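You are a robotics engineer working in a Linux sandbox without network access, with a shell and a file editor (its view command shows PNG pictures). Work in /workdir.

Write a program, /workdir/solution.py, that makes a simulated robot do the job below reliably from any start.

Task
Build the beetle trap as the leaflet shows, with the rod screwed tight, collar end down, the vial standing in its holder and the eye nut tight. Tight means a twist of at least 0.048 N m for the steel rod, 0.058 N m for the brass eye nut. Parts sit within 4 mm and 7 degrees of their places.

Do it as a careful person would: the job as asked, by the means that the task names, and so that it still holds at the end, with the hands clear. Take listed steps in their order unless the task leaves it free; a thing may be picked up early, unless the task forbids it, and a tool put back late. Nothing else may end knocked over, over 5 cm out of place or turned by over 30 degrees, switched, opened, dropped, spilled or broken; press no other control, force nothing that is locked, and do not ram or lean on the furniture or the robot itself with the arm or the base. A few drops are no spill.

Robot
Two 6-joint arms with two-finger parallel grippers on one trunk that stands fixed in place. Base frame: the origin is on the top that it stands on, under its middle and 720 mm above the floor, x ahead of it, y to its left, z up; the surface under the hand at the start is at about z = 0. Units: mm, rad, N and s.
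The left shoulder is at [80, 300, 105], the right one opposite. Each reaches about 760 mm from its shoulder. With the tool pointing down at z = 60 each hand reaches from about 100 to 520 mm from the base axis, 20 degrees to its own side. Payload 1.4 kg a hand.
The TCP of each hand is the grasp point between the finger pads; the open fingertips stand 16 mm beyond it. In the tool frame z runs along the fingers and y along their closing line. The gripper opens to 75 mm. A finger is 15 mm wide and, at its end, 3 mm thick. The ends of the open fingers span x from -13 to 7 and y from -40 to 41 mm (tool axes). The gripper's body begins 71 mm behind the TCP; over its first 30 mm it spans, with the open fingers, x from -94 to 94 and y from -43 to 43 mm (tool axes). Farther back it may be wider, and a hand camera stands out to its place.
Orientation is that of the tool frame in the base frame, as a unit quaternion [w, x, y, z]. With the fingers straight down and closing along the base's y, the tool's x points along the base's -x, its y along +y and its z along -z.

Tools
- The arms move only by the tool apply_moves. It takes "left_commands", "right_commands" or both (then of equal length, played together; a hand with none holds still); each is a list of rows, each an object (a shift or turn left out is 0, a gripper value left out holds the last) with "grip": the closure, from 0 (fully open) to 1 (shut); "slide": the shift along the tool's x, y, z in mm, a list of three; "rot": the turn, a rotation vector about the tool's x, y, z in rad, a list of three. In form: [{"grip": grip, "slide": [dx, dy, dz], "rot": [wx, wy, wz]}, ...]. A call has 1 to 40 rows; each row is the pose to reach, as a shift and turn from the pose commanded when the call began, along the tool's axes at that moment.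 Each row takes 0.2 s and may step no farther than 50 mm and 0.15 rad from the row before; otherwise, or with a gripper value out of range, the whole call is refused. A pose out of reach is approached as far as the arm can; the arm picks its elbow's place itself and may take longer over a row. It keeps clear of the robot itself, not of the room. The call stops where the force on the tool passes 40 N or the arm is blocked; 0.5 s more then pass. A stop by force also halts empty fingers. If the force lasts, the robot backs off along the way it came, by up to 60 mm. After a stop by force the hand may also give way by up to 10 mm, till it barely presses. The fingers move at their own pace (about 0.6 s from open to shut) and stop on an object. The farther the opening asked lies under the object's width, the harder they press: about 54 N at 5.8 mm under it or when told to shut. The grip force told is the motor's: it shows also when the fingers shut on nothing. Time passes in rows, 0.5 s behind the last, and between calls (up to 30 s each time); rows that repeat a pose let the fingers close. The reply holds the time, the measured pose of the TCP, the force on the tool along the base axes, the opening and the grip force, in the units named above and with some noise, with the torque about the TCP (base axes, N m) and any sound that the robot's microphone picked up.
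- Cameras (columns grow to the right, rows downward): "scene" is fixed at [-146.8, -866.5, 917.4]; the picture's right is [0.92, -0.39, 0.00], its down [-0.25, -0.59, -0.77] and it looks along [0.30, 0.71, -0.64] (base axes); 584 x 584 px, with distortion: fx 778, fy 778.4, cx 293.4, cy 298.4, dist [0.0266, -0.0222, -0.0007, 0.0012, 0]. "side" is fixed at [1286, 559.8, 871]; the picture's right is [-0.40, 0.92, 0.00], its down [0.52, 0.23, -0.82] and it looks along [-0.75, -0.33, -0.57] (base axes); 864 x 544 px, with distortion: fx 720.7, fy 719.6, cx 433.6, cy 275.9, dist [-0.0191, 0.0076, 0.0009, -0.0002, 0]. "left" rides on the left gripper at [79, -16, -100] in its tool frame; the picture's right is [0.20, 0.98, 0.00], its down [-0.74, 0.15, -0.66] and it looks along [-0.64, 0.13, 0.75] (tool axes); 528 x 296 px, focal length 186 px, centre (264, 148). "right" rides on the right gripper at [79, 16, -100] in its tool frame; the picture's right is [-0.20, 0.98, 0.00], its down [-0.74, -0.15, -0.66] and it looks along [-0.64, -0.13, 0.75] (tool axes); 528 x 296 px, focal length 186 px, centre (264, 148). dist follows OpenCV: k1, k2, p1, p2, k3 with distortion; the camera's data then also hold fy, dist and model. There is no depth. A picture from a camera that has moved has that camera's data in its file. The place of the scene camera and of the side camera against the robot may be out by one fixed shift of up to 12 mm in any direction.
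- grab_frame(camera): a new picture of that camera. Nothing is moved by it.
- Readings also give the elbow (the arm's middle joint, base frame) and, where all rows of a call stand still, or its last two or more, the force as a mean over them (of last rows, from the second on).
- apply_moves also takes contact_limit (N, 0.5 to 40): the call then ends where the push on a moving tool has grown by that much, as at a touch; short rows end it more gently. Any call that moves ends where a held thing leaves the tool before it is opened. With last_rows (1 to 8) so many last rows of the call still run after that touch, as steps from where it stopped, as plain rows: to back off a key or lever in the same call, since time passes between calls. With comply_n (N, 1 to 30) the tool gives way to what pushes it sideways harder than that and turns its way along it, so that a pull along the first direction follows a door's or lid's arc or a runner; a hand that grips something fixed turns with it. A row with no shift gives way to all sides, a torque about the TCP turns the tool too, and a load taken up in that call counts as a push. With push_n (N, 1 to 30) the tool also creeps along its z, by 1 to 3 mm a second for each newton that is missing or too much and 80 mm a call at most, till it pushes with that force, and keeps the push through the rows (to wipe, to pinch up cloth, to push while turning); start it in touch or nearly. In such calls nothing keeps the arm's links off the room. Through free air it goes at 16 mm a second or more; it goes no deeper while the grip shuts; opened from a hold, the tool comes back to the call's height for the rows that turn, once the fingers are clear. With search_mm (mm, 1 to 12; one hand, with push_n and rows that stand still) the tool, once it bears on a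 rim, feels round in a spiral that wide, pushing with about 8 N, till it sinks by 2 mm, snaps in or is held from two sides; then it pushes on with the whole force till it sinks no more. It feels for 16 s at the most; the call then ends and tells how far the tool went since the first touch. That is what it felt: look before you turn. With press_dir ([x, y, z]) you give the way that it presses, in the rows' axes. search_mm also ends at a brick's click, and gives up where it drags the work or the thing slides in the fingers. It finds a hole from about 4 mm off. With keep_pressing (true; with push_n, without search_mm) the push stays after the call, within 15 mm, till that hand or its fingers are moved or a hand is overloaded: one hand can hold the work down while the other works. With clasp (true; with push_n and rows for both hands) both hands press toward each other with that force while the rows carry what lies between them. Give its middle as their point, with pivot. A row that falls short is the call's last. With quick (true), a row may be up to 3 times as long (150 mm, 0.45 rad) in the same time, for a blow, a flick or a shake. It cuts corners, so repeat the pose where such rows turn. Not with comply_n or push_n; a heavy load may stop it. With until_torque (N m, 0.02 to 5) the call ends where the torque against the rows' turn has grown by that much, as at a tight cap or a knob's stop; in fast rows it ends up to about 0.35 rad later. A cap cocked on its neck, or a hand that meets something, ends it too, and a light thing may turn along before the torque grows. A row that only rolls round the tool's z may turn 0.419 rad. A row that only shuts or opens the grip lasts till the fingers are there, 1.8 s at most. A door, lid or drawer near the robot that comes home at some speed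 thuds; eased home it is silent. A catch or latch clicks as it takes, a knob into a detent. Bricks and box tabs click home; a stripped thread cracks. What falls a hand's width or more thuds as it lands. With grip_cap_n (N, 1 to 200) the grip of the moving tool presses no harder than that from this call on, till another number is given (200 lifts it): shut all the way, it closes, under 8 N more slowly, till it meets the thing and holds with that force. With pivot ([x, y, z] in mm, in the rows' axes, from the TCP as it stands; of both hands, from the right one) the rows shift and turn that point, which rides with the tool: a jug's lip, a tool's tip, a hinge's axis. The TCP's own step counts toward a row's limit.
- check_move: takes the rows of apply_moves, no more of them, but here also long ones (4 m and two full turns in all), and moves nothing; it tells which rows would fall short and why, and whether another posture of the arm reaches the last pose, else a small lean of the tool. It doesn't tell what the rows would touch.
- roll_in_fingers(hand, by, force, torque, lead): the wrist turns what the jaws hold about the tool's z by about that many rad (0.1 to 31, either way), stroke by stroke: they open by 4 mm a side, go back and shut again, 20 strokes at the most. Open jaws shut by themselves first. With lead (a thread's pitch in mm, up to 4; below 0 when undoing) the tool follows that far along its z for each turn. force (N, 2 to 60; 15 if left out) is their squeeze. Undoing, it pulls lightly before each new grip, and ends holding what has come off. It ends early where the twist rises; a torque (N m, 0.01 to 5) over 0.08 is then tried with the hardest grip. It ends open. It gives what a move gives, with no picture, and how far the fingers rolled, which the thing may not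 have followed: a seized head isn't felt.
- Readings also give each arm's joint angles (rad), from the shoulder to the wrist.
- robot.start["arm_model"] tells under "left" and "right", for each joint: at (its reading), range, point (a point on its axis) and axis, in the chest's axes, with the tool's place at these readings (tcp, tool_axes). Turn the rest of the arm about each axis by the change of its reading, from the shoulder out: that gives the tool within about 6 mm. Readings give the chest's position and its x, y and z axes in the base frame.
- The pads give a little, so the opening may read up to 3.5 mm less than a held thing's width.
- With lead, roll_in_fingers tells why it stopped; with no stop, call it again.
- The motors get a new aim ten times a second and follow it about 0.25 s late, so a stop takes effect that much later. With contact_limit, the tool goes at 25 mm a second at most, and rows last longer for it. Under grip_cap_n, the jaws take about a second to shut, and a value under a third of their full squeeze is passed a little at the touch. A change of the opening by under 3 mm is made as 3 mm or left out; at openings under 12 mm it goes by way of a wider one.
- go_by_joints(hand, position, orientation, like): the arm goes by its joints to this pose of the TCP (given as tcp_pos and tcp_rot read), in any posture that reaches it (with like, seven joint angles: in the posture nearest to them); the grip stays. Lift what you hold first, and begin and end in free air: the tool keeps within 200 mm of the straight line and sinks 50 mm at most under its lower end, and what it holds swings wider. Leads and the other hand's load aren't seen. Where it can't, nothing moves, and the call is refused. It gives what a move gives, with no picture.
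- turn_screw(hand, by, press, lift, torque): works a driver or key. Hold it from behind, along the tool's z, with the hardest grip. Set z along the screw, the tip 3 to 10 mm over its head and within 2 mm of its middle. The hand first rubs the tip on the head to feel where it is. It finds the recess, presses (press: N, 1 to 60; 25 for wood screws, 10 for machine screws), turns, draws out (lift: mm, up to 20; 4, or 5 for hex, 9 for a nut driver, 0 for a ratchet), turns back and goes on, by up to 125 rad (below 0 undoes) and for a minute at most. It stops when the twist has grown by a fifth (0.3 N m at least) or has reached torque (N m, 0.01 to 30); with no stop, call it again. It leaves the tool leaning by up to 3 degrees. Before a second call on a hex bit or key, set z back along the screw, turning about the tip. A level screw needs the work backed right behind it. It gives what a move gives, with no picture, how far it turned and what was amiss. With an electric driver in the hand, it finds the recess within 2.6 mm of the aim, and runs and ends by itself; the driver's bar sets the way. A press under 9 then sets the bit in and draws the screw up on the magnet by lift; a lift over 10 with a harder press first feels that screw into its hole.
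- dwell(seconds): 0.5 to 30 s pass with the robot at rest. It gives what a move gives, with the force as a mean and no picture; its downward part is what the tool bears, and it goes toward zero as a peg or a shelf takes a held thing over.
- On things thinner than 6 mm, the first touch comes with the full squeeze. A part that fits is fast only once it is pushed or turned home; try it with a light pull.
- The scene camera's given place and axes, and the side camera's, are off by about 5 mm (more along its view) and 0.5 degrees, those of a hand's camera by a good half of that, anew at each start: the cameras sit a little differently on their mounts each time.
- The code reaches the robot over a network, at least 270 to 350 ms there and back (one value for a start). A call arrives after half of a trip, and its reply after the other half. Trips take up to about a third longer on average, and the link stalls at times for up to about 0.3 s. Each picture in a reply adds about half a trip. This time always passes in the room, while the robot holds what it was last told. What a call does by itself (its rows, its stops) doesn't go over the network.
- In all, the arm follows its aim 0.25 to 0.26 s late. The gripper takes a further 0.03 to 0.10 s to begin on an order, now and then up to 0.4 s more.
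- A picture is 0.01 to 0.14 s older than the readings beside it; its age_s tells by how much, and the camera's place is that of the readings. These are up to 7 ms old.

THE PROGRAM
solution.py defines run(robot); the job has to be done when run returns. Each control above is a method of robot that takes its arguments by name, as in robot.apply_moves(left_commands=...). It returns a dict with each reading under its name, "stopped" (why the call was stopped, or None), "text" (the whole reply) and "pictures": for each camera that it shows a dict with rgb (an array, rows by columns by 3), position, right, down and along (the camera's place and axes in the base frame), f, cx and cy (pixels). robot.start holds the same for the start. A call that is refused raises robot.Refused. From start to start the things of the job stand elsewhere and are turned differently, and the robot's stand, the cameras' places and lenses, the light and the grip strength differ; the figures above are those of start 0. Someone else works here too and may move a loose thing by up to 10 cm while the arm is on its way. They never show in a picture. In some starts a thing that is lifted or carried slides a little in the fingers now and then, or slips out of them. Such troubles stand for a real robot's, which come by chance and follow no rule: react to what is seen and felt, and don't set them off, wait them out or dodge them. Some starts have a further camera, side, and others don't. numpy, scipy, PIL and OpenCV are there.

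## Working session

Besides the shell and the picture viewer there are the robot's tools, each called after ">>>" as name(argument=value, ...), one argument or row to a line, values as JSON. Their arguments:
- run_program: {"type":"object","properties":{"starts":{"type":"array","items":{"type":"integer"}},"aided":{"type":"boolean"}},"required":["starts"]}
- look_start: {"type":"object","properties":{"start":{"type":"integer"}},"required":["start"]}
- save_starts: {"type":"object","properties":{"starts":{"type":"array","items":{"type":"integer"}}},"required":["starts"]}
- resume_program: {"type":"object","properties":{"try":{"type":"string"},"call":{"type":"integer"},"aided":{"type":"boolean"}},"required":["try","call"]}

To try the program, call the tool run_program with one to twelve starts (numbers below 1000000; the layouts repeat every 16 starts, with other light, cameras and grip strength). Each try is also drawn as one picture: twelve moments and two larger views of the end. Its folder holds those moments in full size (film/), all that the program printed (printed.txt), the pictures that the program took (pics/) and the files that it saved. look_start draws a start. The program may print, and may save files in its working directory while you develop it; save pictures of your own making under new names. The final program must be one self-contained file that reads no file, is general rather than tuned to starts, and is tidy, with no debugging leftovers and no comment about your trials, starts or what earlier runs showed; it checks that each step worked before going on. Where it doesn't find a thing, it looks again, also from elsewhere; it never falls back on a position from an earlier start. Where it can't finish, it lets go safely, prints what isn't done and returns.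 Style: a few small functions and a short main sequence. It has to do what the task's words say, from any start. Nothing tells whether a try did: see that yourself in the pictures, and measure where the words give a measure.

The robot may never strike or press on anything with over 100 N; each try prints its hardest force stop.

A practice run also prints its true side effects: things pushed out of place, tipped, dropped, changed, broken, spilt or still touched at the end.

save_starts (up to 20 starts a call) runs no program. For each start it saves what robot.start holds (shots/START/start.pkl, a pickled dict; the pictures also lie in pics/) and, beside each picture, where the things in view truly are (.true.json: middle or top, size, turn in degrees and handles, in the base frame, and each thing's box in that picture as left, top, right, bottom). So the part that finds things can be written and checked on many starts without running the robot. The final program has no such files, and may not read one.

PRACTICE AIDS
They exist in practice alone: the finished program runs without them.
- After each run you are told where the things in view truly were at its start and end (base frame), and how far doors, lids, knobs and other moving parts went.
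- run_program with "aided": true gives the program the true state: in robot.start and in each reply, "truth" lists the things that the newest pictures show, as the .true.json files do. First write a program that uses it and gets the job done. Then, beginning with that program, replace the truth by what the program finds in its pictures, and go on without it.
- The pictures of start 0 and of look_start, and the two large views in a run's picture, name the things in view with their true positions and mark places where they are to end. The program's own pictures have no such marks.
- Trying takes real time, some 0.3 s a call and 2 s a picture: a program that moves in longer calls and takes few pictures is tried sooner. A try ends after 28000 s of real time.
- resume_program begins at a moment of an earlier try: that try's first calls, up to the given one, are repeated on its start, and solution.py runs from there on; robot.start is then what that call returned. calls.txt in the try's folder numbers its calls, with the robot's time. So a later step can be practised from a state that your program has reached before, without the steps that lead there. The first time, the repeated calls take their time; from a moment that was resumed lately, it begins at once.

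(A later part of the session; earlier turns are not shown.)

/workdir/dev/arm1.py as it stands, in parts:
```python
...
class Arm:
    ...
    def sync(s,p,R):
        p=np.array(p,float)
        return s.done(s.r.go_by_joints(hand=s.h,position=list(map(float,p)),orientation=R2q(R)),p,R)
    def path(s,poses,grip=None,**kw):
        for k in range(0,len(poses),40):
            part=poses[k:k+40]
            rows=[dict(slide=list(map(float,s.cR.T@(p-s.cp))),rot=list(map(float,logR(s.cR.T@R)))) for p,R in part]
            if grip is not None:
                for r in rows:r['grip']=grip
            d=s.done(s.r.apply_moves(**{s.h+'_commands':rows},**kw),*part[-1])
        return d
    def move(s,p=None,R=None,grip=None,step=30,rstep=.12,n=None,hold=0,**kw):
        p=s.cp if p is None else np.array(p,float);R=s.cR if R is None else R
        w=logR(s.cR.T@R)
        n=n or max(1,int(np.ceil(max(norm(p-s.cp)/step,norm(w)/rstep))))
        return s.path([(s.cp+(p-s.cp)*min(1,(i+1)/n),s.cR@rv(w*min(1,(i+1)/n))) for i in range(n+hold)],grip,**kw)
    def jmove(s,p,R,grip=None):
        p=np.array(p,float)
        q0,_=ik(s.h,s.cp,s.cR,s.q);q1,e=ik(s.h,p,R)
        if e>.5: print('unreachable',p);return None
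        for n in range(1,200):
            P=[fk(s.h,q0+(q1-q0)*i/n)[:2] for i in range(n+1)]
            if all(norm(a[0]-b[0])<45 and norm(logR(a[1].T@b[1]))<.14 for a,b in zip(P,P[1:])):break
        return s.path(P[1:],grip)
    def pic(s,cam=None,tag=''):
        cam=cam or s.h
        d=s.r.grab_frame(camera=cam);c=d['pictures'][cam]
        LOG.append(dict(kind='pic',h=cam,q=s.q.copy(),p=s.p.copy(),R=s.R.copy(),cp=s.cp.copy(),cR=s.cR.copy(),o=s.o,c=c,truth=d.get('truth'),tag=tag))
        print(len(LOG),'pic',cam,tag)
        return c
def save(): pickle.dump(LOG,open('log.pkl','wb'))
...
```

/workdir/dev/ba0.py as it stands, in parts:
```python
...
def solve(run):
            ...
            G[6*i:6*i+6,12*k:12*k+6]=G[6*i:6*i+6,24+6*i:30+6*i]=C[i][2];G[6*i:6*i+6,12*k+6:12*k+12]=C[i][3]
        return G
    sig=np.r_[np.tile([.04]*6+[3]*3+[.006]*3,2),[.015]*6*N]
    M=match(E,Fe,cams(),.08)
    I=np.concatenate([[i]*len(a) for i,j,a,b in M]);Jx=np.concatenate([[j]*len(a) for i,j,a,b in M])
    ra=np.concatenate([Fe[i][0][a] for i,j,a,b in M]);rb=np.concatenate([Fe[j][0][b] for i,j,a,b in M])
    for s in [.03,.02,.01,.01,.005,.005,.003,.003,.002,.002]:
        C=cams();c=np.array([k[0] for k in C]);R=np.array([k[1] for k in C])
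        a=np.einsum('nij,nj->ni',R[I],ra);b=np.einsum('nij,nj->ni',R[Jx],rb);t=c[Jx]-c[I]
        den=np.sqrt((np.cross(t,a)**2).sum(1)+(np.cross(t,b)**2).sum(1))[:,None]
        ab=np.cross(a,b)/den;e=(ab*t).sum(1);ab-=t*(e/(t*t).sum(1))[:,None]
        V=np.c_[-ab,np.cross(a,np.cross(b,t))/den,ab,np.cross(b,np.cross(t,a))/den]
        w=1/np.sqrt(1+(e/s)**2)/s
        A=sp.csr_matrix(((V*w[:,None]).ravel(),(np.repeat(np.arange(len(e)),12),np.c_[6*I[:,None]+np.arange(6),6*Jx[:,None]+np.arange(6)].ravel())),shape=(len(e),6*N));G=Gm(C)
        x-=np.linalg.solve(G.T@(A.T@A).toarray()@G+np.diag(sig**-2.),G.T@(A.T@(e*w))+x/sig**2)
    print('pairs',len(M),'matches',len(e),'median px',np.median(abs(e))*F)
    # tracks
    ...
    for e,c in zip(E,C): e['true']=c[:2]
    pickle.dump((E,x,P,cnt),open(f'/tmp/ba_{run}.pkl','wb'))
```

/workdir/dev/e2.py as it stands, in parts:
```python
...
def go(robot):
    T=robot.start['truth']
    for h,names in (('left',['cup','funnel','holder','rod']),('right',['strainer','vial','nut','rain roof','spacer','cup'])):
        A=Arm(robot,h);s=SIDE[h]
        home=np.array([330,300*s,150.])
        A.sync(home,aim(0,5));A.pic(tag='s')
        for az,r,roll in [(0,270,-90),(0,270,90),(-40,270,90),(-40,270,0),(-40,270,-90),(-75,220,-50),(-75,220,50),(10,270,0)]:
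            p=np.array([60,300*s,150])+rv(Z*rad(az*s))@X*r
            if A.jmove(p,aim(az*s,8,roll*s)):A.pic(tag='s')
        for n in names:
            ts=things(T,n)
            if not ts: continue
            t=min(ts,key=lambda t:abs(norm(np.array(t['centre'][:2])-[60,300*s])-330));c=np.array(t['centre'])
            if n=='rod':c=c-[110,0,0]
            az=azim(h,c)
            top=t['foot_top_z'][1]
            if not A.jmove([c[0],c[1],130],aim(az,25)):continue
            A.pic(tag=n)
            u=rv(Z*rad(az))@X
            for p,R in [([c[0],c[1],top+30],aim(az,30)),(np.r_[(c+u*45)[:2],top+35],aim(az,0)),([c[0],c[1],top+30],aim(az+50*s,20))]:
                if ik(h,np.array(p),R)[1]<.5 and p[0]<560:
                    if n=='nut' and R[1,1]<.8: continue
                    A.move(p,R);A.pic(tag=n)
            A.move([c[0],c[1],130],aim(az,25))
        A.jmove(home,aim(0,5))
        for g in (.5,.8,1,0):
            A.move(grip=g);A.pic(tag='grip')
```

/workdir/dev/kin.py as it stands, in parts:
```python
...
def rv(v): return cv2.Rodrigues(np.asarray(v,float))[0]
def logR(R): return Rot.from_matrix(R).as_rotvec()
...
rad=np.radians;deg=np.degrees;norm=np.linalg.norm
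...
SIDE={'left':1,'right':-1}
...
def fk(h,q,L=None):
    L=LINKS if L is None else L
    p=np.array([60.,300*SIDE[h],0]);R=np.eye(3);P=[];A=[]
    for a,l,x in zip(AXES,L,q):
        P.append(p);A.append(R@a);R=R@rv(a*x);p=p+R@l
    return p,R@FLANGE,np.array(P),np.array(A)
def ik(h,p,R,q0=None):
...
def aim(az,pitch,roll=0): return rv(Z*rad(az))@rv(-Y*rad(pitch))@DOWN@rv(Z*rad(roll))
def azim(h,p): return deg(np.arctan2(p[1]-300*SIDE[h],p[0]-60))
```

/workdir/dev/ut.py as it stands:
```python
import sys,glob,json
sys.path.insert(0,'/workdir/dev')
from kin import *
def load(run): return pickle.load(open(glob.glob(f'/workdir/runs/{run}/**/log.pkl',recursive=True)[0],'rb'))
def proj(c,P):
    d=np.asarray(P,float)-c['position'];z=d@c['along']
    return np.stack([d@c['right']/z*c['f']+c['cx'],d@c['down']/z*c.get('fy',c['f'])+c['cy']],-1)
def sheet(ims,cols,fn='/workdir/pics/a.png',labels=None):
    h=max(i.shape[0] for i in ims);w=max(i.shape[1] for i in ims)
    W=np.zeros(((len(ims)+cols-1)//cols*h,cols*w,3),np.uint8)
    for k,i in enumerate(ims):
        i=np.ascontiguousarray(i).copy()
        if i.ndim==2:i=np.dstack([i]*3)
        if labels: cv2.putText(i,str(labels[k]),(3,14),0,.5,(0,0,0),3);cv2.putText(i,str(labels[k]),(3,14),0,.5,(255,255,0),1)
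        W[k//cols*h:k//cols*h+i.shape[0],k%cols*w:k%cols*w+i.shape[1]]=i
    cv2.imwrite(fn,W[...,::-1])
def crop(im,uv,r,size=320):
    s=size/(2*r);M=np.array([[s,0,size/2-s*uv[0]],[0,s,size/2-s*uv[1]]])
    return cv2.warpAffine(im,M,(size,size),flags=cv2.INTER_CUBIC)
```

View /workdir/pics/a.png

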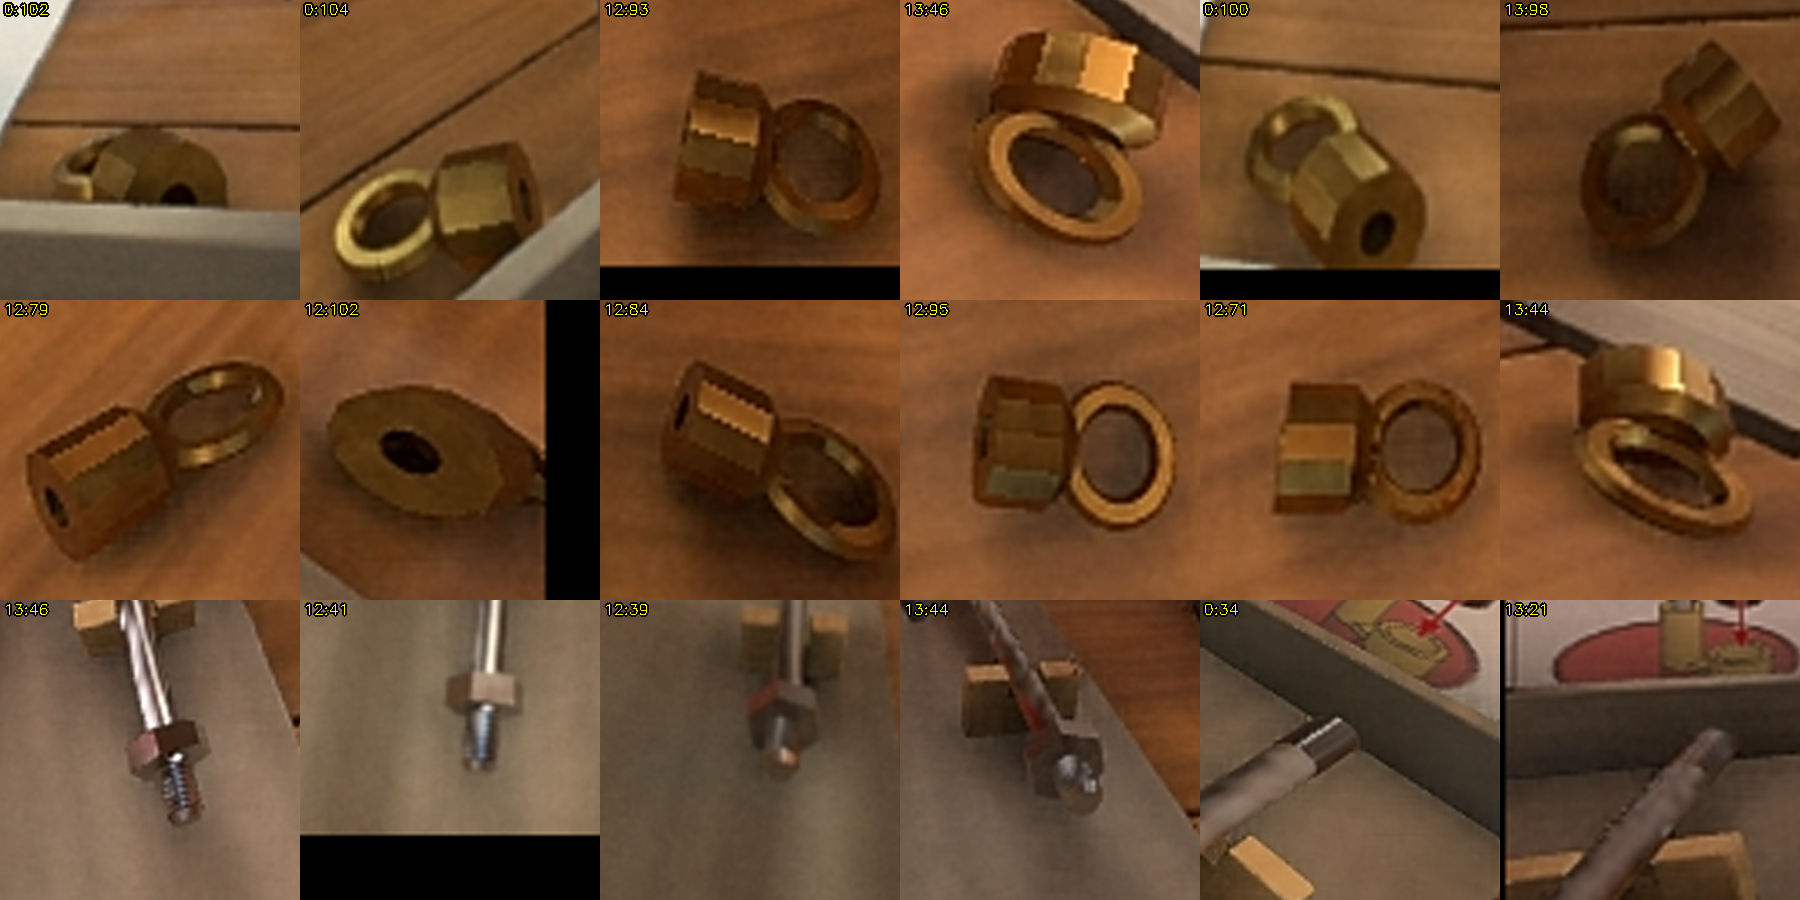

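```bash
cd /workdir; cat > dev/eng0.py <<'E'
from ut import *
def unit(v): return v/(norm(v,axis=-1,keepdims=True)+1e-12)
class View:
    def __init__(s,rgb,c,R,f=186.4):
        s.rgb=rgb;s.c=c;s.R=R;s.f=f;s.mid=np.array([263.5,147.5]);s.img=np.sqrt(rgb.astype('f4')+10)*16
    def px(s,P):
        l=(P-s.c)@s.R;return l[...,:2]/np.maximum(l[...,2:],1)*s.f+s.mid
    def jac(s,P):
        l=(P-s.c)@s.R;D=np.zeros((len(P),2,3));D[:,0,0]=D[:,1,1]=1;D[:,:,2]=-l[:,:2]/l[:,2:]
        return (D*s.f/l[:,2,None,None])@s.R.T
    def at(s,uv): return cv2.remap(s.img,uv.astype('f4'),None,cv2.INTER_CUBIC,borderMode=cv2.BORDER_REPLICATE)
def lathe(prof,o=(0,0,0),R=np.eye(3)): return (np.array(prof,float),np.array(o,float),R)
def hits(model,eye,P):
    best=np.full(len(P),np.inf)
    for prof,o,R in model:
        e=(eye-o)@R;d=(P-eye)@R
        for (r0,z0),(r1,z1) in zip(prof,prof[1:]):
          with np.errstate(all='ignore'):
            if abs(z1-z0)<1e-6:
                t=(z0-e[2])/d[:,2];r=norm(e[:2]+t[:,None]*d[:,:2],axis=1)
                best=np.where((t>0)&((r-r0)*(r-r1)<=0),np.minimum(best,t),best)
            else:
                k=(r1-r0)/(z1-z0);m=r0+k*(e[2]-z0);n=k*d[:,2]
                a=(d[:,:2]**2).sum(1)-n*n;b=d[:,:2]@e[:2]-m*n;c=e[:2]@e[:2]-m*m
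                for sg in(-1,1):
                    t=(-b+sg*np.sqrt(b*b-a*c))/a;z=e[2]+t*d[:,2]
                    best=np.where((t>0)&((z-z0)*(z-z1)<=0),np.minimum(best,t),best)
    return best
def contour(model,eye,step,counts=None):
    P=[];T=[];cnt=[];it=iter(counts or [])
    for prof,o,R in model:
        e=(eye-o)@R;p=[];t=[]
        for r,z in (prof[:-1] if (prof[0]==prof[-1]).all() else prof):
            if r>0:
                n=next(it) if counts else max(8,int(6.28*r/step));cnt.append(n)
                a=np.arange(n)*2*np.pi/n
                p.append(np.c_[r*np.cos(a),r*np.sin(a),a*0+z]);t.append(np.c_[-np.sin(a),np.cos(a),a*0])
        for (r0,z0),(r1,z1) in zip(prof,prof[1:]):
            if z1-z0>1e-6:
                c=(r0+(r1-r0)/(z1-z0)*(e[2]-z0))/norm(e[:2])
                n=next(it) if counts else int(np.hypot(r1-r0,z1-z0)/step)*(abs(c)<1);cnt.append(n)
                for sg in(-1,1):
                    a=np.arctan2(e[1],e[0])+sg*np.arccos(np.clip(c,-1,1));u=np.array([np.cos(a),np.sin(a),0])
                    A,B=u*r0+Z*z0,u*r1+Z*z1
                    p.append(A+(B-A)*(np.arange(n)[:,None]+.5)/max(n,1));t.append(np.tile(unit(B-A),(n,1)))
        P.append(np.concatenate(p)@R.T+o);T.append(np.concatenate(t)@R.T)
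    return np.concatenate(P),np.concatenate(T),cnt
def visible(model,eye,P): return (1-hits(model,eye,P))*norm(P-eye,axis=1)<.05
def edges(v,P,T,sig):
    uv=v.px(P);D=v.jac(P);t=unit(np.einsum('nij,nj->ni',D,T));n=np.c_[-t[:,1],t[:,0]]
    k=int(5*sig+3);s=np.arange(-k-1,k+2)*.5
    L=uv[:,None]+n[:,None]*s[:,None]
    I=(v.at(L)+v.at(L+t[:,None])+v.at(L-t[:,None]))/3
    g=norm(I[:,2:]-I[:,:-2],axis=2);s=s[2:-2];a,b,c=g[:,:-2],g[:,1:-1],g[:,2:]
    sc=(b>=a)*(b>c)*b*b/(b*b+15**2)*np.exp(-.5*(s/sig)**2)
    j=sc.argmax(1);i=np.arange(len(j));a,b,c=a[i,j],b[i,j],c[i,j]
    d=s[j]+.5*np.clip(.5*(a-c)/np.minimum(a-2*b+c,-1e-6),-.5,.5)
    ok=(uv>3).all(1)&(uv<[524,292]).all(1)
    return uv,n,d,sc[i,j]*ok,np.einsum('ni,nij->nj',n,D)
def fit(model,p,R,v,sigs=(3,2,1.5,1,1,.7,.7),tilt=.01,yaw=.1):
    p0,R0=p,R
    for sig in sigs:
        eye=(v.c-p)@R;P,T,_=contour(model,eye,2*norm(eye)/v.f);ok=visible(model,eye,P);P,T=P[ok]@R.T,T[ok]@R.T
        uv,n,d,w,J=edges(v,P+p,T,sig);J=np.c_[J,np.cross(P,J)]
        pr=np.array([5,5,5,tilt,tilt,yaw])**-2.*sig**2
        x=np.linalg.solve(J.T@(J*w[:,None])+np.diag(pr),J.T@(w*d)-pr*np.r_[p-p0,logR(R@R0.T)])
        p=p+x[:3];R=rv(x[3:])@R
    return p,R,w.mean()
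def draw(model,p,R,v,size=400):
    eye=(v.c-p)@R;P,T,_=contour(model,eye,2*norm(eye)/v.f);P=P[visible(model,eye,P)]@R.T+p;uv=v.px(P)
    m=(uv.max(0)+uv.min(0))/2;r=np.ptp(uv,axis=0).max()/2+5;im=crop(v.rgb,m,r,size)
    im=(255*(im/255.)**.7).astype('u1')
    for q in (uv-m)*size/2/r+size/2: cv2.circle(im,(int(q[0]*8),int(q[1]*8)),8,(0,255,255),-1,cv2.LINE_AA,3)
    return im[::-1,::-1]
RING=rv(X*np.pi/2)
MODELS={
'cup':(lambda a:[lathe([(a[0],0),(a[0],a[1]),(a[2],a[1]),(a[2],a[3]),(a[4],a[3]),(a[4],a[5]),(a[6],a[5]),(a[6],a[7]),(a[8],a[7]),(a[8],0),(a[0],0)])],[51,6,49.5,50,47,6,9,18,4.2],25),
'funnel':(lambda a:[lathe([(a[0],0),(a[1],a[2]),(a[3],a[2]),(a[4],0),(a[0],0)]),lathe([(a[5],0),(a[5],a[6]),(a[7],a[6]),(a[7],0),(a[5],0)])],[22,45,32,43,20,7.5,32,4.2],16),
'strainer':(lambda a:[lathe([(a[0],0),(a[0],a[1]),(a[2],a[1]),(a[2],a[3]),(a[4],a[3]),(a[4],0),(a[0],0)])],[33.5,3,8.5,15,4.2],7.5),
'spacer':(lambda a:[lathe([(a[0],0),(a[0],a[1]),(a[2],a[1]),(a[2],0),(a[0],0)])],[8.7,16,4.2],8),
'rain roof':(lambda a:[lathe([(a[0],a[1]),(a[2],a[3]),(a[2],a[4]),(a[5],a[4]),(a[5],a[1]),(a[0],a[1])])],[60,1,10,10,22,4.2],11),
'vial':(lambda a:[lathe([(0,0),(a[0],0),(a[0],a[1]),(a[2],a[1]),(a[2],a[3]),(0,a[3])])],[8,24,7,31],15.5),
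'holder':(lambda a:[lathe([(a[0],0),(a[0],a[1]),(a[2],a[1]),(a[2],0),(a[0],0)],(a[3],0,0)),lathe([(0,0),(a[4],0),(a[4],a[5]),(a[6],a[5]),(a[6],a[7]),(0,a[7])],(a[8],0,0))],[7.5,38,4.2,-15.5,13,16,10,3,11],19),
'nut':(lambda a:[lathe([(0,10),(a[0],10),(a[0],0),(a[1],0),(a[1],a[2]),(a[3],a[4]),(0,a[4])]),lathe([(a[5],-a[6]),(a[5],a[6]),(a[7],a[6]),(a[7],-a[6]),(a[5],-a[6])],(0,0,a[8]),RING)],[4,12,15,8,18,13,2.5,9,30],21.5),
}
def truepose(t,h):
    R=rv(Z*rad(t['yaw']))@rv(X*rad(t['tilt']));return np.array(t['centre'])-R@Z*h,R
E
cat > /tmp/dims.py <<'E'
from eng0 import *
from scipy.optimize import least_squares
D=[e for run in ('004_start0','004_start12','004_start13') for e in pickle.load(open(f'/tmp/ba_{run}.pkl','rb'))[0]]
ims=[]
for nm in sys.argv[1:]:
    mk,a,h=MODELS[nm];a=np.array(a,float);a0=a.copy();S=[]
    for e in D:
        v=View(e['c']['rgb'],*e['true'],187.)
        for t in e['truth']:
            if t['name'].endswith(nm) and (t['tilt']==0 or nm=='nut'):
                c=np.array(t['centre']);uv=v.px(c);d=(c-v.c)@v.R[:,2]
                if d>20 and 30<uv[0]<498 and 20<uv[1]<(100 if 90<uv[0]<430 else 270): S.append([d,v,t])
    S=sorted(S,key=lambda s:s[0])[:14]
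    for s in S:
        c=[]
        for sg in (1,-1):
          for dy in (0,180):
            t=dict(s[2]);t['tilt']*=sg;t['yaw']+=dy
            c.append(fit(mk(a),*truepose(t,h),s[1])+(sg,dy))
        b=max(c,key=lambda k:k[2]);s[2:]=b[:2];s[0]=b[3:]
    for it in range(5):
        H=np.eye(len(a))*.3;g=.3*(a0-a)
        for s in S:
            v=s[1];p,R,sc=fit(mk(a),s[2],s[3],v,(1,.7),tilt=.002);s[2:]=p,R
            eye=(v.c-p)@R;P,T,cnt=contour(mk(a),eye,2*norm(eye)/v.f);ok=visible(mk(a),eye,P)
            uv,n,d,w,J=edges(v,P[ok]@R.T+p,T[ok]@R.T,1.5 if it<2 else .8)
            Ja=np.stack([((contour(mk(a+.01*k),eye,0,cnt)[0]-P)[ok]@R.T*J).sum(1)*100 for k in np.eye(len(a))],1)
            K=np.linalg.inv(J.T@(J*w[:,None])+np.eye(3)*.3);W=Ja.T@(J*w[:,None])
            H+=Ja.T@(Ja*w[:,None])-W@K@W.T;g+=Ja.T@(w*d)-W@K@(J.T@(w*d))
        a+=np.linalg.solve(H,g)
    print(nm,a,'z',np.array([s[2][2] for s in S]).round(1),[s[0] for s in S][:6] if nm in('nut','holder') else '')
    ims+=[draw(mk(a),s[2],s[3],s[1],380) for s in (S[0],S[3])]
sheet(ims,4)
E
./py /tmp/dims.py cup funnel strainer spacer 'rain roof' vial holder nut
```

```text
cup [50.8   3.78 49.89 48.4  47.9   1.81  8.77 16.27  4.12] z [-1.4  1.6  2.3  1.6 -0.8 -2.1 -5.1  1.7 -4.8 -4.7 -4.4 -3.1 -3.9 -2.8] 
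funnel [20.75 44.72 31.9  43.82 20.63  7.61 31.73  4.21] z [ 4.4  9.2 -2.3  8.  -2.7  4.   4.6  5.8  8.  -3.1  4.   9.5  4.1 11.5] 
strainer [33.36  3.21  8.28 15.75  4.2 ] z [ -1.7  -3.1 -12.1 -12.2  -4.7  -1.1 -14.2   6.1  -2.5  -3.2  -1.4   0.    4.8  -4.3] 
spacer [ 9.04 14.64  3.83] z [  3.5 -17.6   2.   14.5  -4.7  -5.    7.2  17.   -1.3  13.2  16.4  21.8   6.3   2.9] 
rain roof [59.98  1.5  11.05  8.57 21.72  3.65] z [11.3  8.9 24.5  8.8  6.6 11.4 11.1  8.7 13.1  4.3 13.4 11.3 13.1  7.6] 
vial [ 7.8  22.97  7.38 30.59] z [ 6.1  6.3  7.   2.6  8.1  1.8  7.4  1.2  4.3  9.   8.1 13.2 10.1  8.4] 
holder [  7.69  37.76   4.18 -15.99  12.56  15.05   9.69   3.24  10.82] z [-3.  -9.4  8.2  5.3  5.3 -0.9  2.4  6.3  7.7  6.6 -0.6  5.5  1.1  3.9] [(1, 180), (1, 0), (1, 0), (1, 0), (1, 0), (1, 0)]
nut [ 4.22 11.85 14.81  7.56 18.77 12.71  2.7   9.5  29.74] z [ 6.4 15.4 12.8 11.9 11.5 13.6  7.9  7.2 10.  13.5 12.   6.3  8.9 11. ] [(-1, 180), (-1, 0), (-1, 180), (-1, 180), (-1, 180), (1, 0)]
```

View /workdir/pics/a.png

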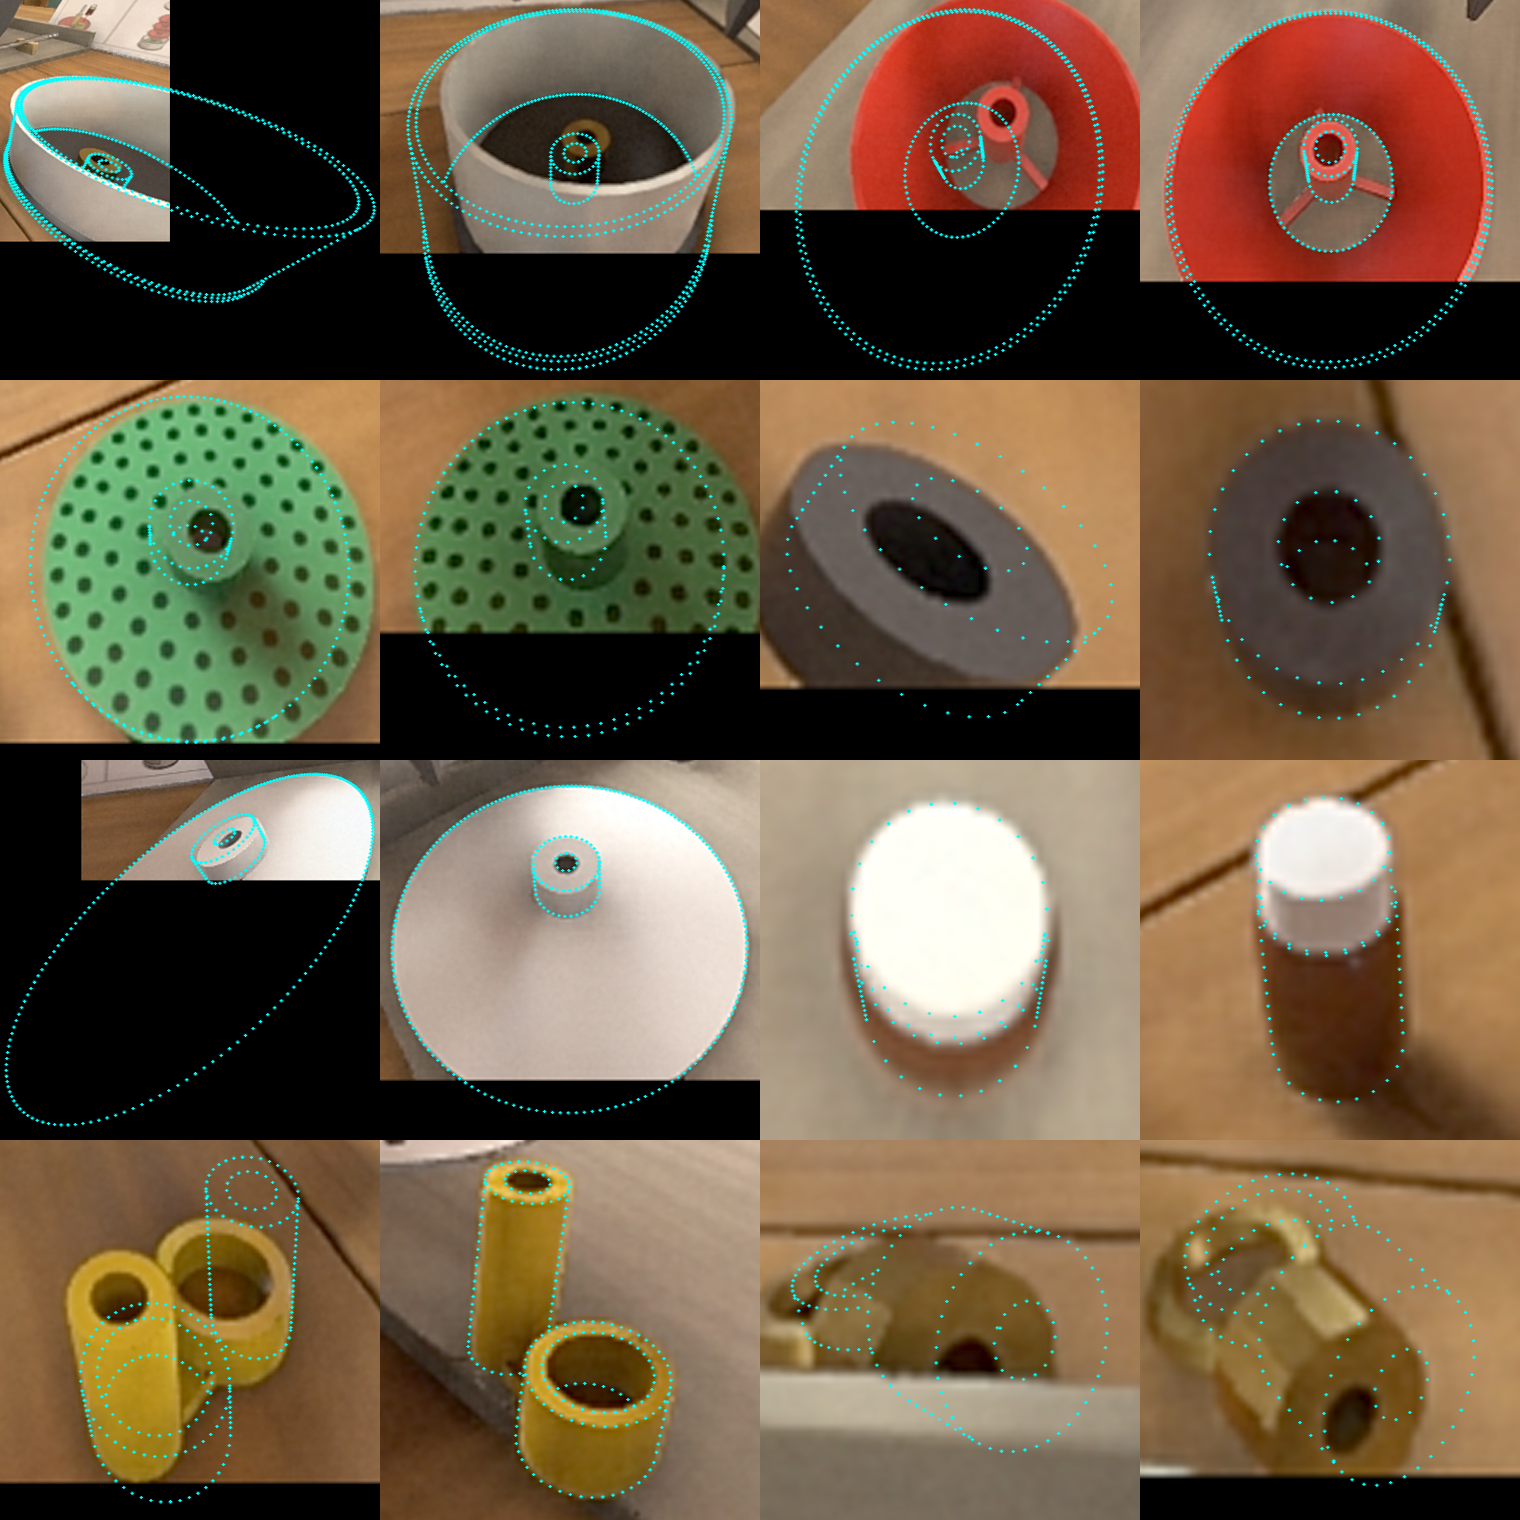

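```bash
cd /workdir; cat >> dev/eng0.py <<'E'
def grain(v):
    if not hasattr(v,'G'):
        b=cv2.GaussianBlur(v.img,(0,0),.6)
        g=((cv2.Sobel(b,-1,1,0)+1j*cv2.Sobel(b,-1,0,1))**2).sum(2)/64
        v.G=g/(abs(g)+7**2)
    return v.G
def coarse(model,p,R,v,mm=15,depths=(-12,-8,-4,0,4,8,12)):
    eye=(v.c-p)@R;P,T,_=contour(model,eye,3*norm(eye)/v.f);ok=visible(model,eye,P);P,T=P[ok]@R.T,T[ok]@R.T
    k=max(1,len(P)//150);P,T=P[::k],T[::k]
    t=unit(np.einsum('nij,nj->ni',v.jac(P+p),T));n=(-t[:,1]-1j*t[:,0])**2
    w=unit(p-v.c);u=unit(np.cross(w,v.R[:,1]));st=1.3*((p-v.c)@v.R[:,2])/v.f;g=np.arange(-mm,mm,st)
    S=np.stack(np.meshgrid(g,g,depths),-1).reshape(-1,3)@np.array([u,np.cross(w,u),w])
    uv=v.px(P+p+S[:,None]).round().astype(int);G=np.pad(grain(v)[1:-1,1:-1],1)
    sc=(G[uv[...,1].clip(0,295),uv[...,0].clip(0,527)]*n).real.mean(1)
    return p+S[sc.argmax()],R,sc.max()
E
./py - <<'E'
s=open('/tmp/dims.py').read()
a=s.index("        c=[]\n");b=s.index("    for it in range(5)")
s=s[:a]+"""        t=dict(s[2]);c=[]
        for sg,dy in ([(1,0),(-1,0)] if nm=='nut' else [(1,0)]):
            t=dict(s[2]);t['tilt']*=sg;p,R=truepose(t,h)
            c.append(fit(mk(a),*coarse(mk(a),p,R,s[1])[:2],s[1],(2,1.5,1,1,.7))+(sg,p))
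        b=max(c,key=lambda k:k[2]);s[2:]=b[:2];s[0]=b[3]
"""+s[b:]
s=s.replace("range(5)","range(8)").replace("d>20","d>95")
open('/tmp/dims.py','w').write(s)
E
./py /tmp/dims.py cup funnel strainer spacer 'rain roof' vial holder nut
```

```text
cup [50.03  3.86 49.86 48.96 47.56  1.35  9.03 18.31  3.98] z [-2.6  0.2 -0.2 -0.7 -1.6 -3.  -2.1 -4.6 -2.6 -6.7 -1.6 -2.  -1.6 -4.4] 
funnel [22.99 45.19 31.13 43.12 20.67  7.95 31.35  4.16] z [ 8.4  7.5 -1.   7.5 -0.5  6.5  7.1  6.8  7.7 -0.7  4.2  9.4  4.7  8.2] 
strainer [33.54  2.42  8.47 14.34  4.  ] z [ 2.4 -0.2  6.4  6.   0.9  8.8  9.4  8.9  0.8  1.5  1.3  2.4  7.4 -3.1] 
spacer [ 9.02 14.59  3.8 ] z [ 7.9 16.5  6.  15.2 11.3 14.2  7.7 17.5 12.7 13.7 16.9 22.4 13.6 21.8] 
rain roof [59.72  2.47 11.44  8.51 21.17  3.91] z [ 7.8  8.6 11.2  8.8  8.8 11.4  9.   8.3 11.1 12.3 12.9 12.4 13.1  8.5] 
vial [ 7.74 23.03  7.39 30.69] z [ 5.7  5.9  6.9  2.4  7.4  1.1  7.6  0.8  4.2  9.5  8.4  7.  10.3  8.5] 
holder [  7.94  37.84   4.24 -15.81  12.75  14.71   9.32   3.66  11.22] z [-1.5 -1.1  5.2  4.6  2.9 -1.1 -0.6  6.1  2.1  5.8 -1.   5.1 -2.   5.3] [1, 1, 1, 1, 1, 1]
nut [ 4.03 12.06 14.55  7.63 18.76 12.83  2.78  9.56 29.82] z [ 5.3  7.5 11.6  3.2 10.2  9.2  7.3  5.   8.1 12.3  5.7  5.3  6.9  7.6] [1, 1, 1, 1, 1, 1]
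```

View /workdir/pics/a.png

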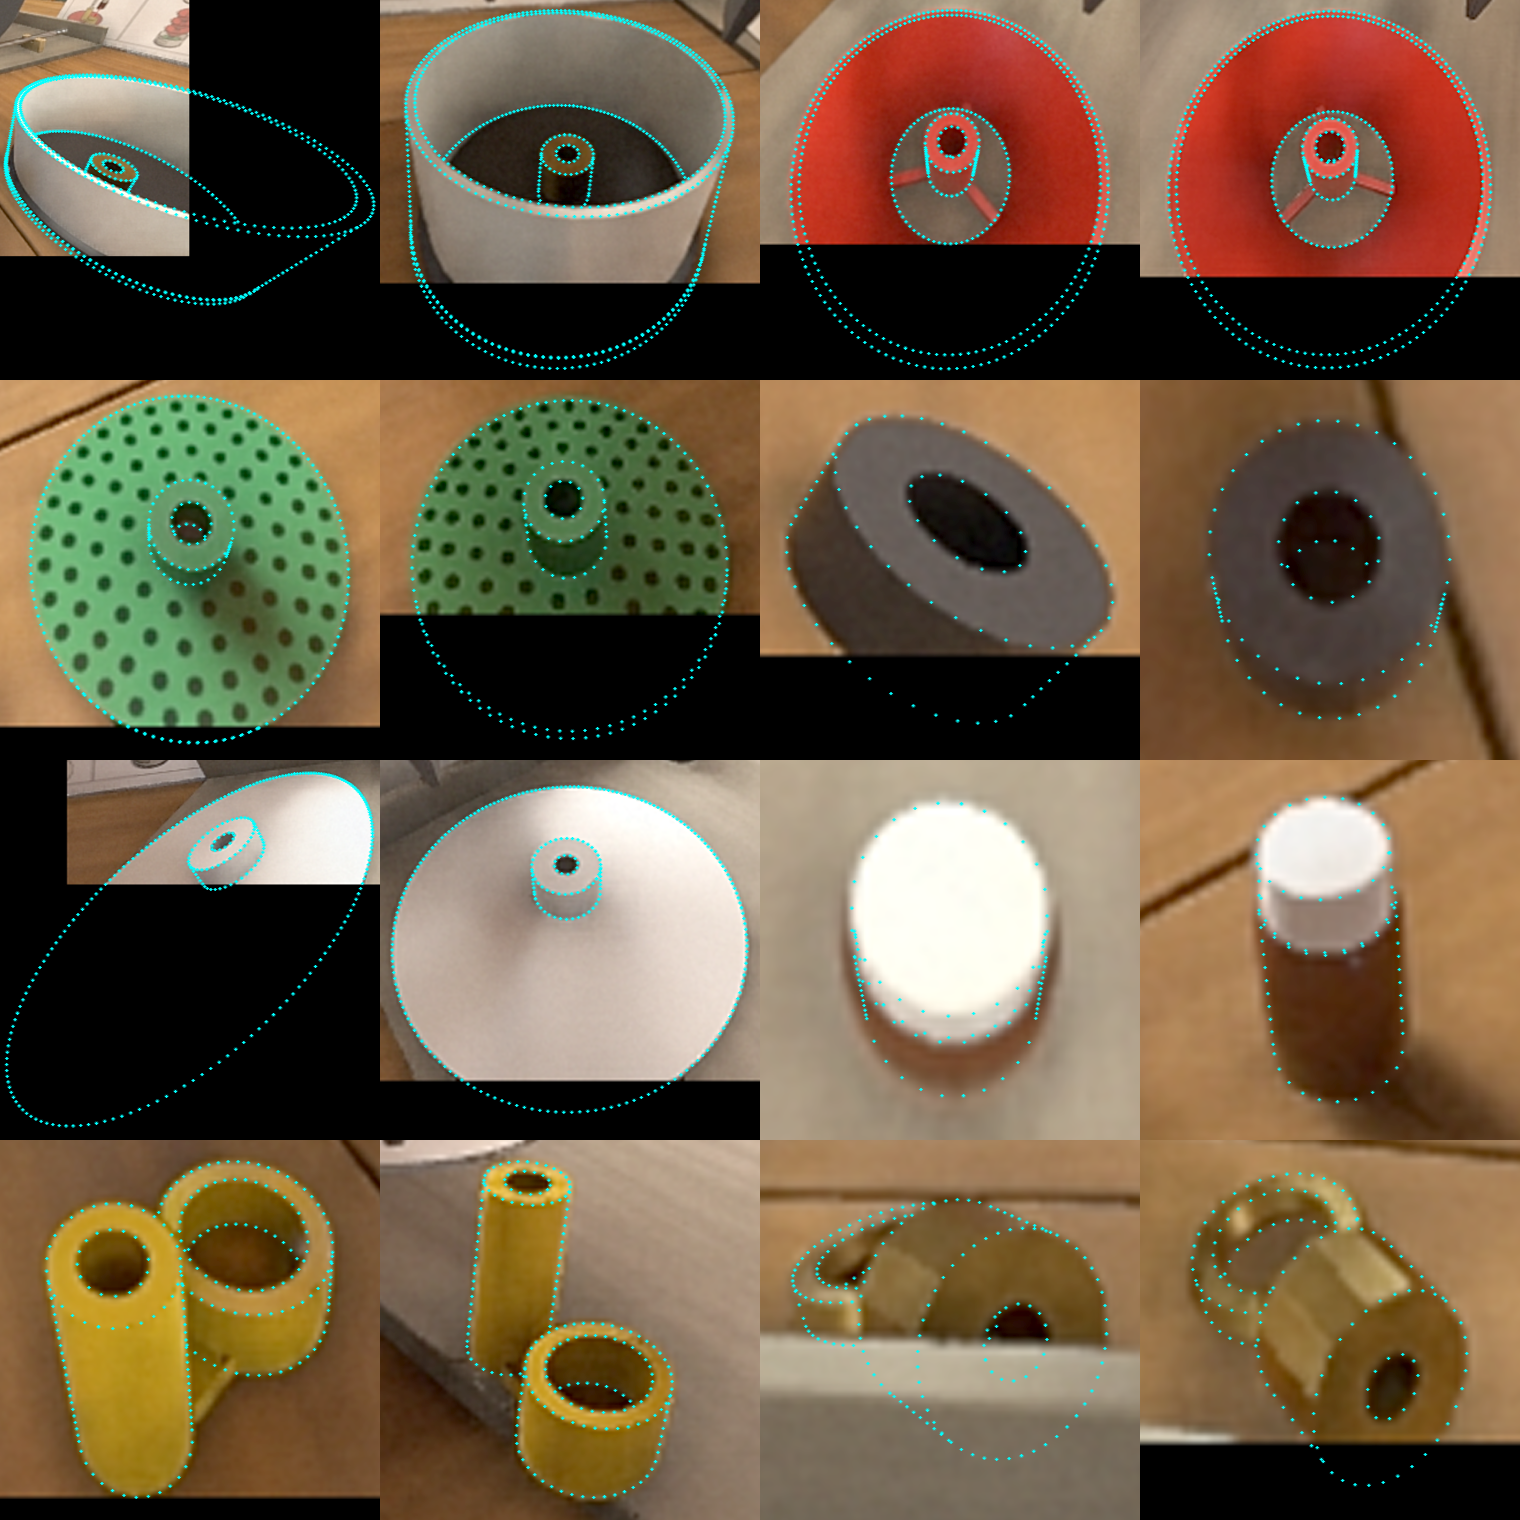

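```bash
cd /workdir; cat >> dev/arm1.py <<'E'
import builtins
_f=open('out.txt','w')
def print(*a): builtins.print(*a,file=_f,flush=True)
def run(robot):
    t0=time.time()
    try: go(robot)
    finally: save();print('real',time.time()-t0)
E
cat > dev/e3.py <<'E'
def go(robot):
    A=Arm(robot,'right');B=Arm(robot,'left')
    c=np.array([310,0,270.])
    for a in (A,B):
        s=SIDE[a.h];a.sync([330,300*s,150.],aim(0,5))
        for g in (0,.25,.5,.75,1):
            a.move(grip=g);a.pic(tag='grip')
        a.move(grip=.5)
    azb=azim('left',c)
    B.jmove(c-rv(Z*rad(azb))@X*95+Z*35,aim(azb,42))
    A.jmove(c,aim(azim('right',c),38))
    B.pic(tag='other');A.pic(tag='other');A.pic('scene');A.pic('side')
    q0=ik('right',A.cp,A.cR)[0]
    def jp(dqs): A.path([fk('right',q0+d)[:2] for d in dqs])
    one=np.ones(6)
    for rep in range(2):
      for sg in (1,-1):
        jp([one*sg*.015*k for k in (1,2,3,2,1,0,0,0)]);A.pic(tag=f'all{sg}')
    for j in range(6):
        e=np.eye(6)[j]
        for sg in (1,-1):
            jp([e*sg*.02*k for k in (1,2,3,2,1,0,0,0)]);A.pic(tag=f'j{j}{sg}')
    for amp,hold in ((.012,1),(.012,2),(.02,1),(-.02,1)):
        sgn=np.array([1,1,-1,1,-1,1])
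        jp([sgn*amp*(-1)**k*(1-k/8) for k in range(9) for _ in range(hold)]);A.pic(tag=f'dither{amp},{hold}')
    for ax in (X,Y,Z):
        for k in (1,2,3,4,5,6,5,4,3,2,1,0):
            A.move(c+ax*k)
    robot.dwell(seconds=3);A.pic(tag='dwell')
    for z in (40,0,-40):
        B.move(c-rv(Z*rad(azb))@X*110+Z*z,aim(azb,45),grip=0);B.pic(tag='other')
    B.move(c-rv(Z*rad(azb))@X*160+Z*60,aim(azb-15,55),grip=0);B.pic(tag='other')
E
cat dev/kin.py dev/arm1.py dev/e3.py > solution.py
```

```text
(no output)
```

>>> run_program(
  starts=[14],
  aided=true,
)

```text
start 14: the program ran to its end; ended at 139 s after 116 calls; force stops 0; side effects: none; picture: runs/005_start14/film.png
truly, at the start (base frame, mm): white collecting cup middle [319.0, 1.0, 25.0], turned 143.0 degrees; green strainer middle [186.0, -47.0, 8.0], turned 107.0 degrees; black spacer middle [354.0, -419.0, 8.0], turned -43.0 degrees; red funnel middle [130.0, 130.0, 16.0], turned -4.0 degrees; black spacer middle [449.0, -37.0, 8.0], turned 115.0 degrees; red funnel middle [395.0, 260.0, 24.0], turned -84.0 degrees; black spacer middle [233.0, -383.0, 8.0], turned 155.0 degrees; red funnel middle [380.0, 393.0, 21.0], turned 103.0 degrees; yellow lure holder middle [407.0, -323.0, 27.0], turned -71.0 degrees; brown lure vial middle [263.0, -318.0, 24.0], turned 140.0 degrees; white rain roof middle [430.0, -185.0, 19.0], turned -90.0 degrees; steel rod middle [367.0, 171.0, 24.0], turned -90.0 degrees; brass eye nut middle [157.0, -173.0, 9.0], turned 20.0 degrees; funnel board middle [365.0, 260.0, 15.0], turned -90.0 degrees; roof board middle [365.0, -230.0, 15.0], turned -90.0 degrees; beetle trap leaflet middle [616.0, 15.0, 133.0], turned -90.0 degrees
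truly, at the end (base frame, mm): white collecting cup middle [319.0, 1.0, 25.0], turned 143.0 degrees; green strainer middle [186.0, -47.0, 8.0], turned 107.0 degrees; black spacer middle [354.0, -419.0, 8.0], turned -43.0 degrees; red funnel middle [130.0, 130.0, 16.0], turned -4.0 degrees; black spacer middle [449.0, -37.0, 8.0], turned 115.0 degrees; red funnel middle [395.0, 260.0, 24.0], turned -84.0 degrees; black spacer middle [233.0, -383.0, 8.0], turned 155.0 degrees; red funnel middle [380.0, 393.0, 21.0], turned 103.0 degrees; yellow lure holder middle [407.0, -323.0, 27.0], turned -71.0 degrees; brown lure vial middle [263.0, -318.0, 24.0], turned 140.0 degrees; white rain roof middle [430.0, -185.0, 19.0], turned -90.0 degrees; steel rod middle [367.0, 171.0, 24.0], turned -90.0 degrees; brass eye nut middle [157.0, -173.0, 9.0], turned 20.0 degrees; beetle trap leaflet middle [616.0, 15.0, 133.0], turned -90.0 degrees; roof board middle [365.0, -230.0, 15.0], turned -90.0 degrees; funnel board middle [365.0, 260.0, 15.0], turned -90.0 degrees
```

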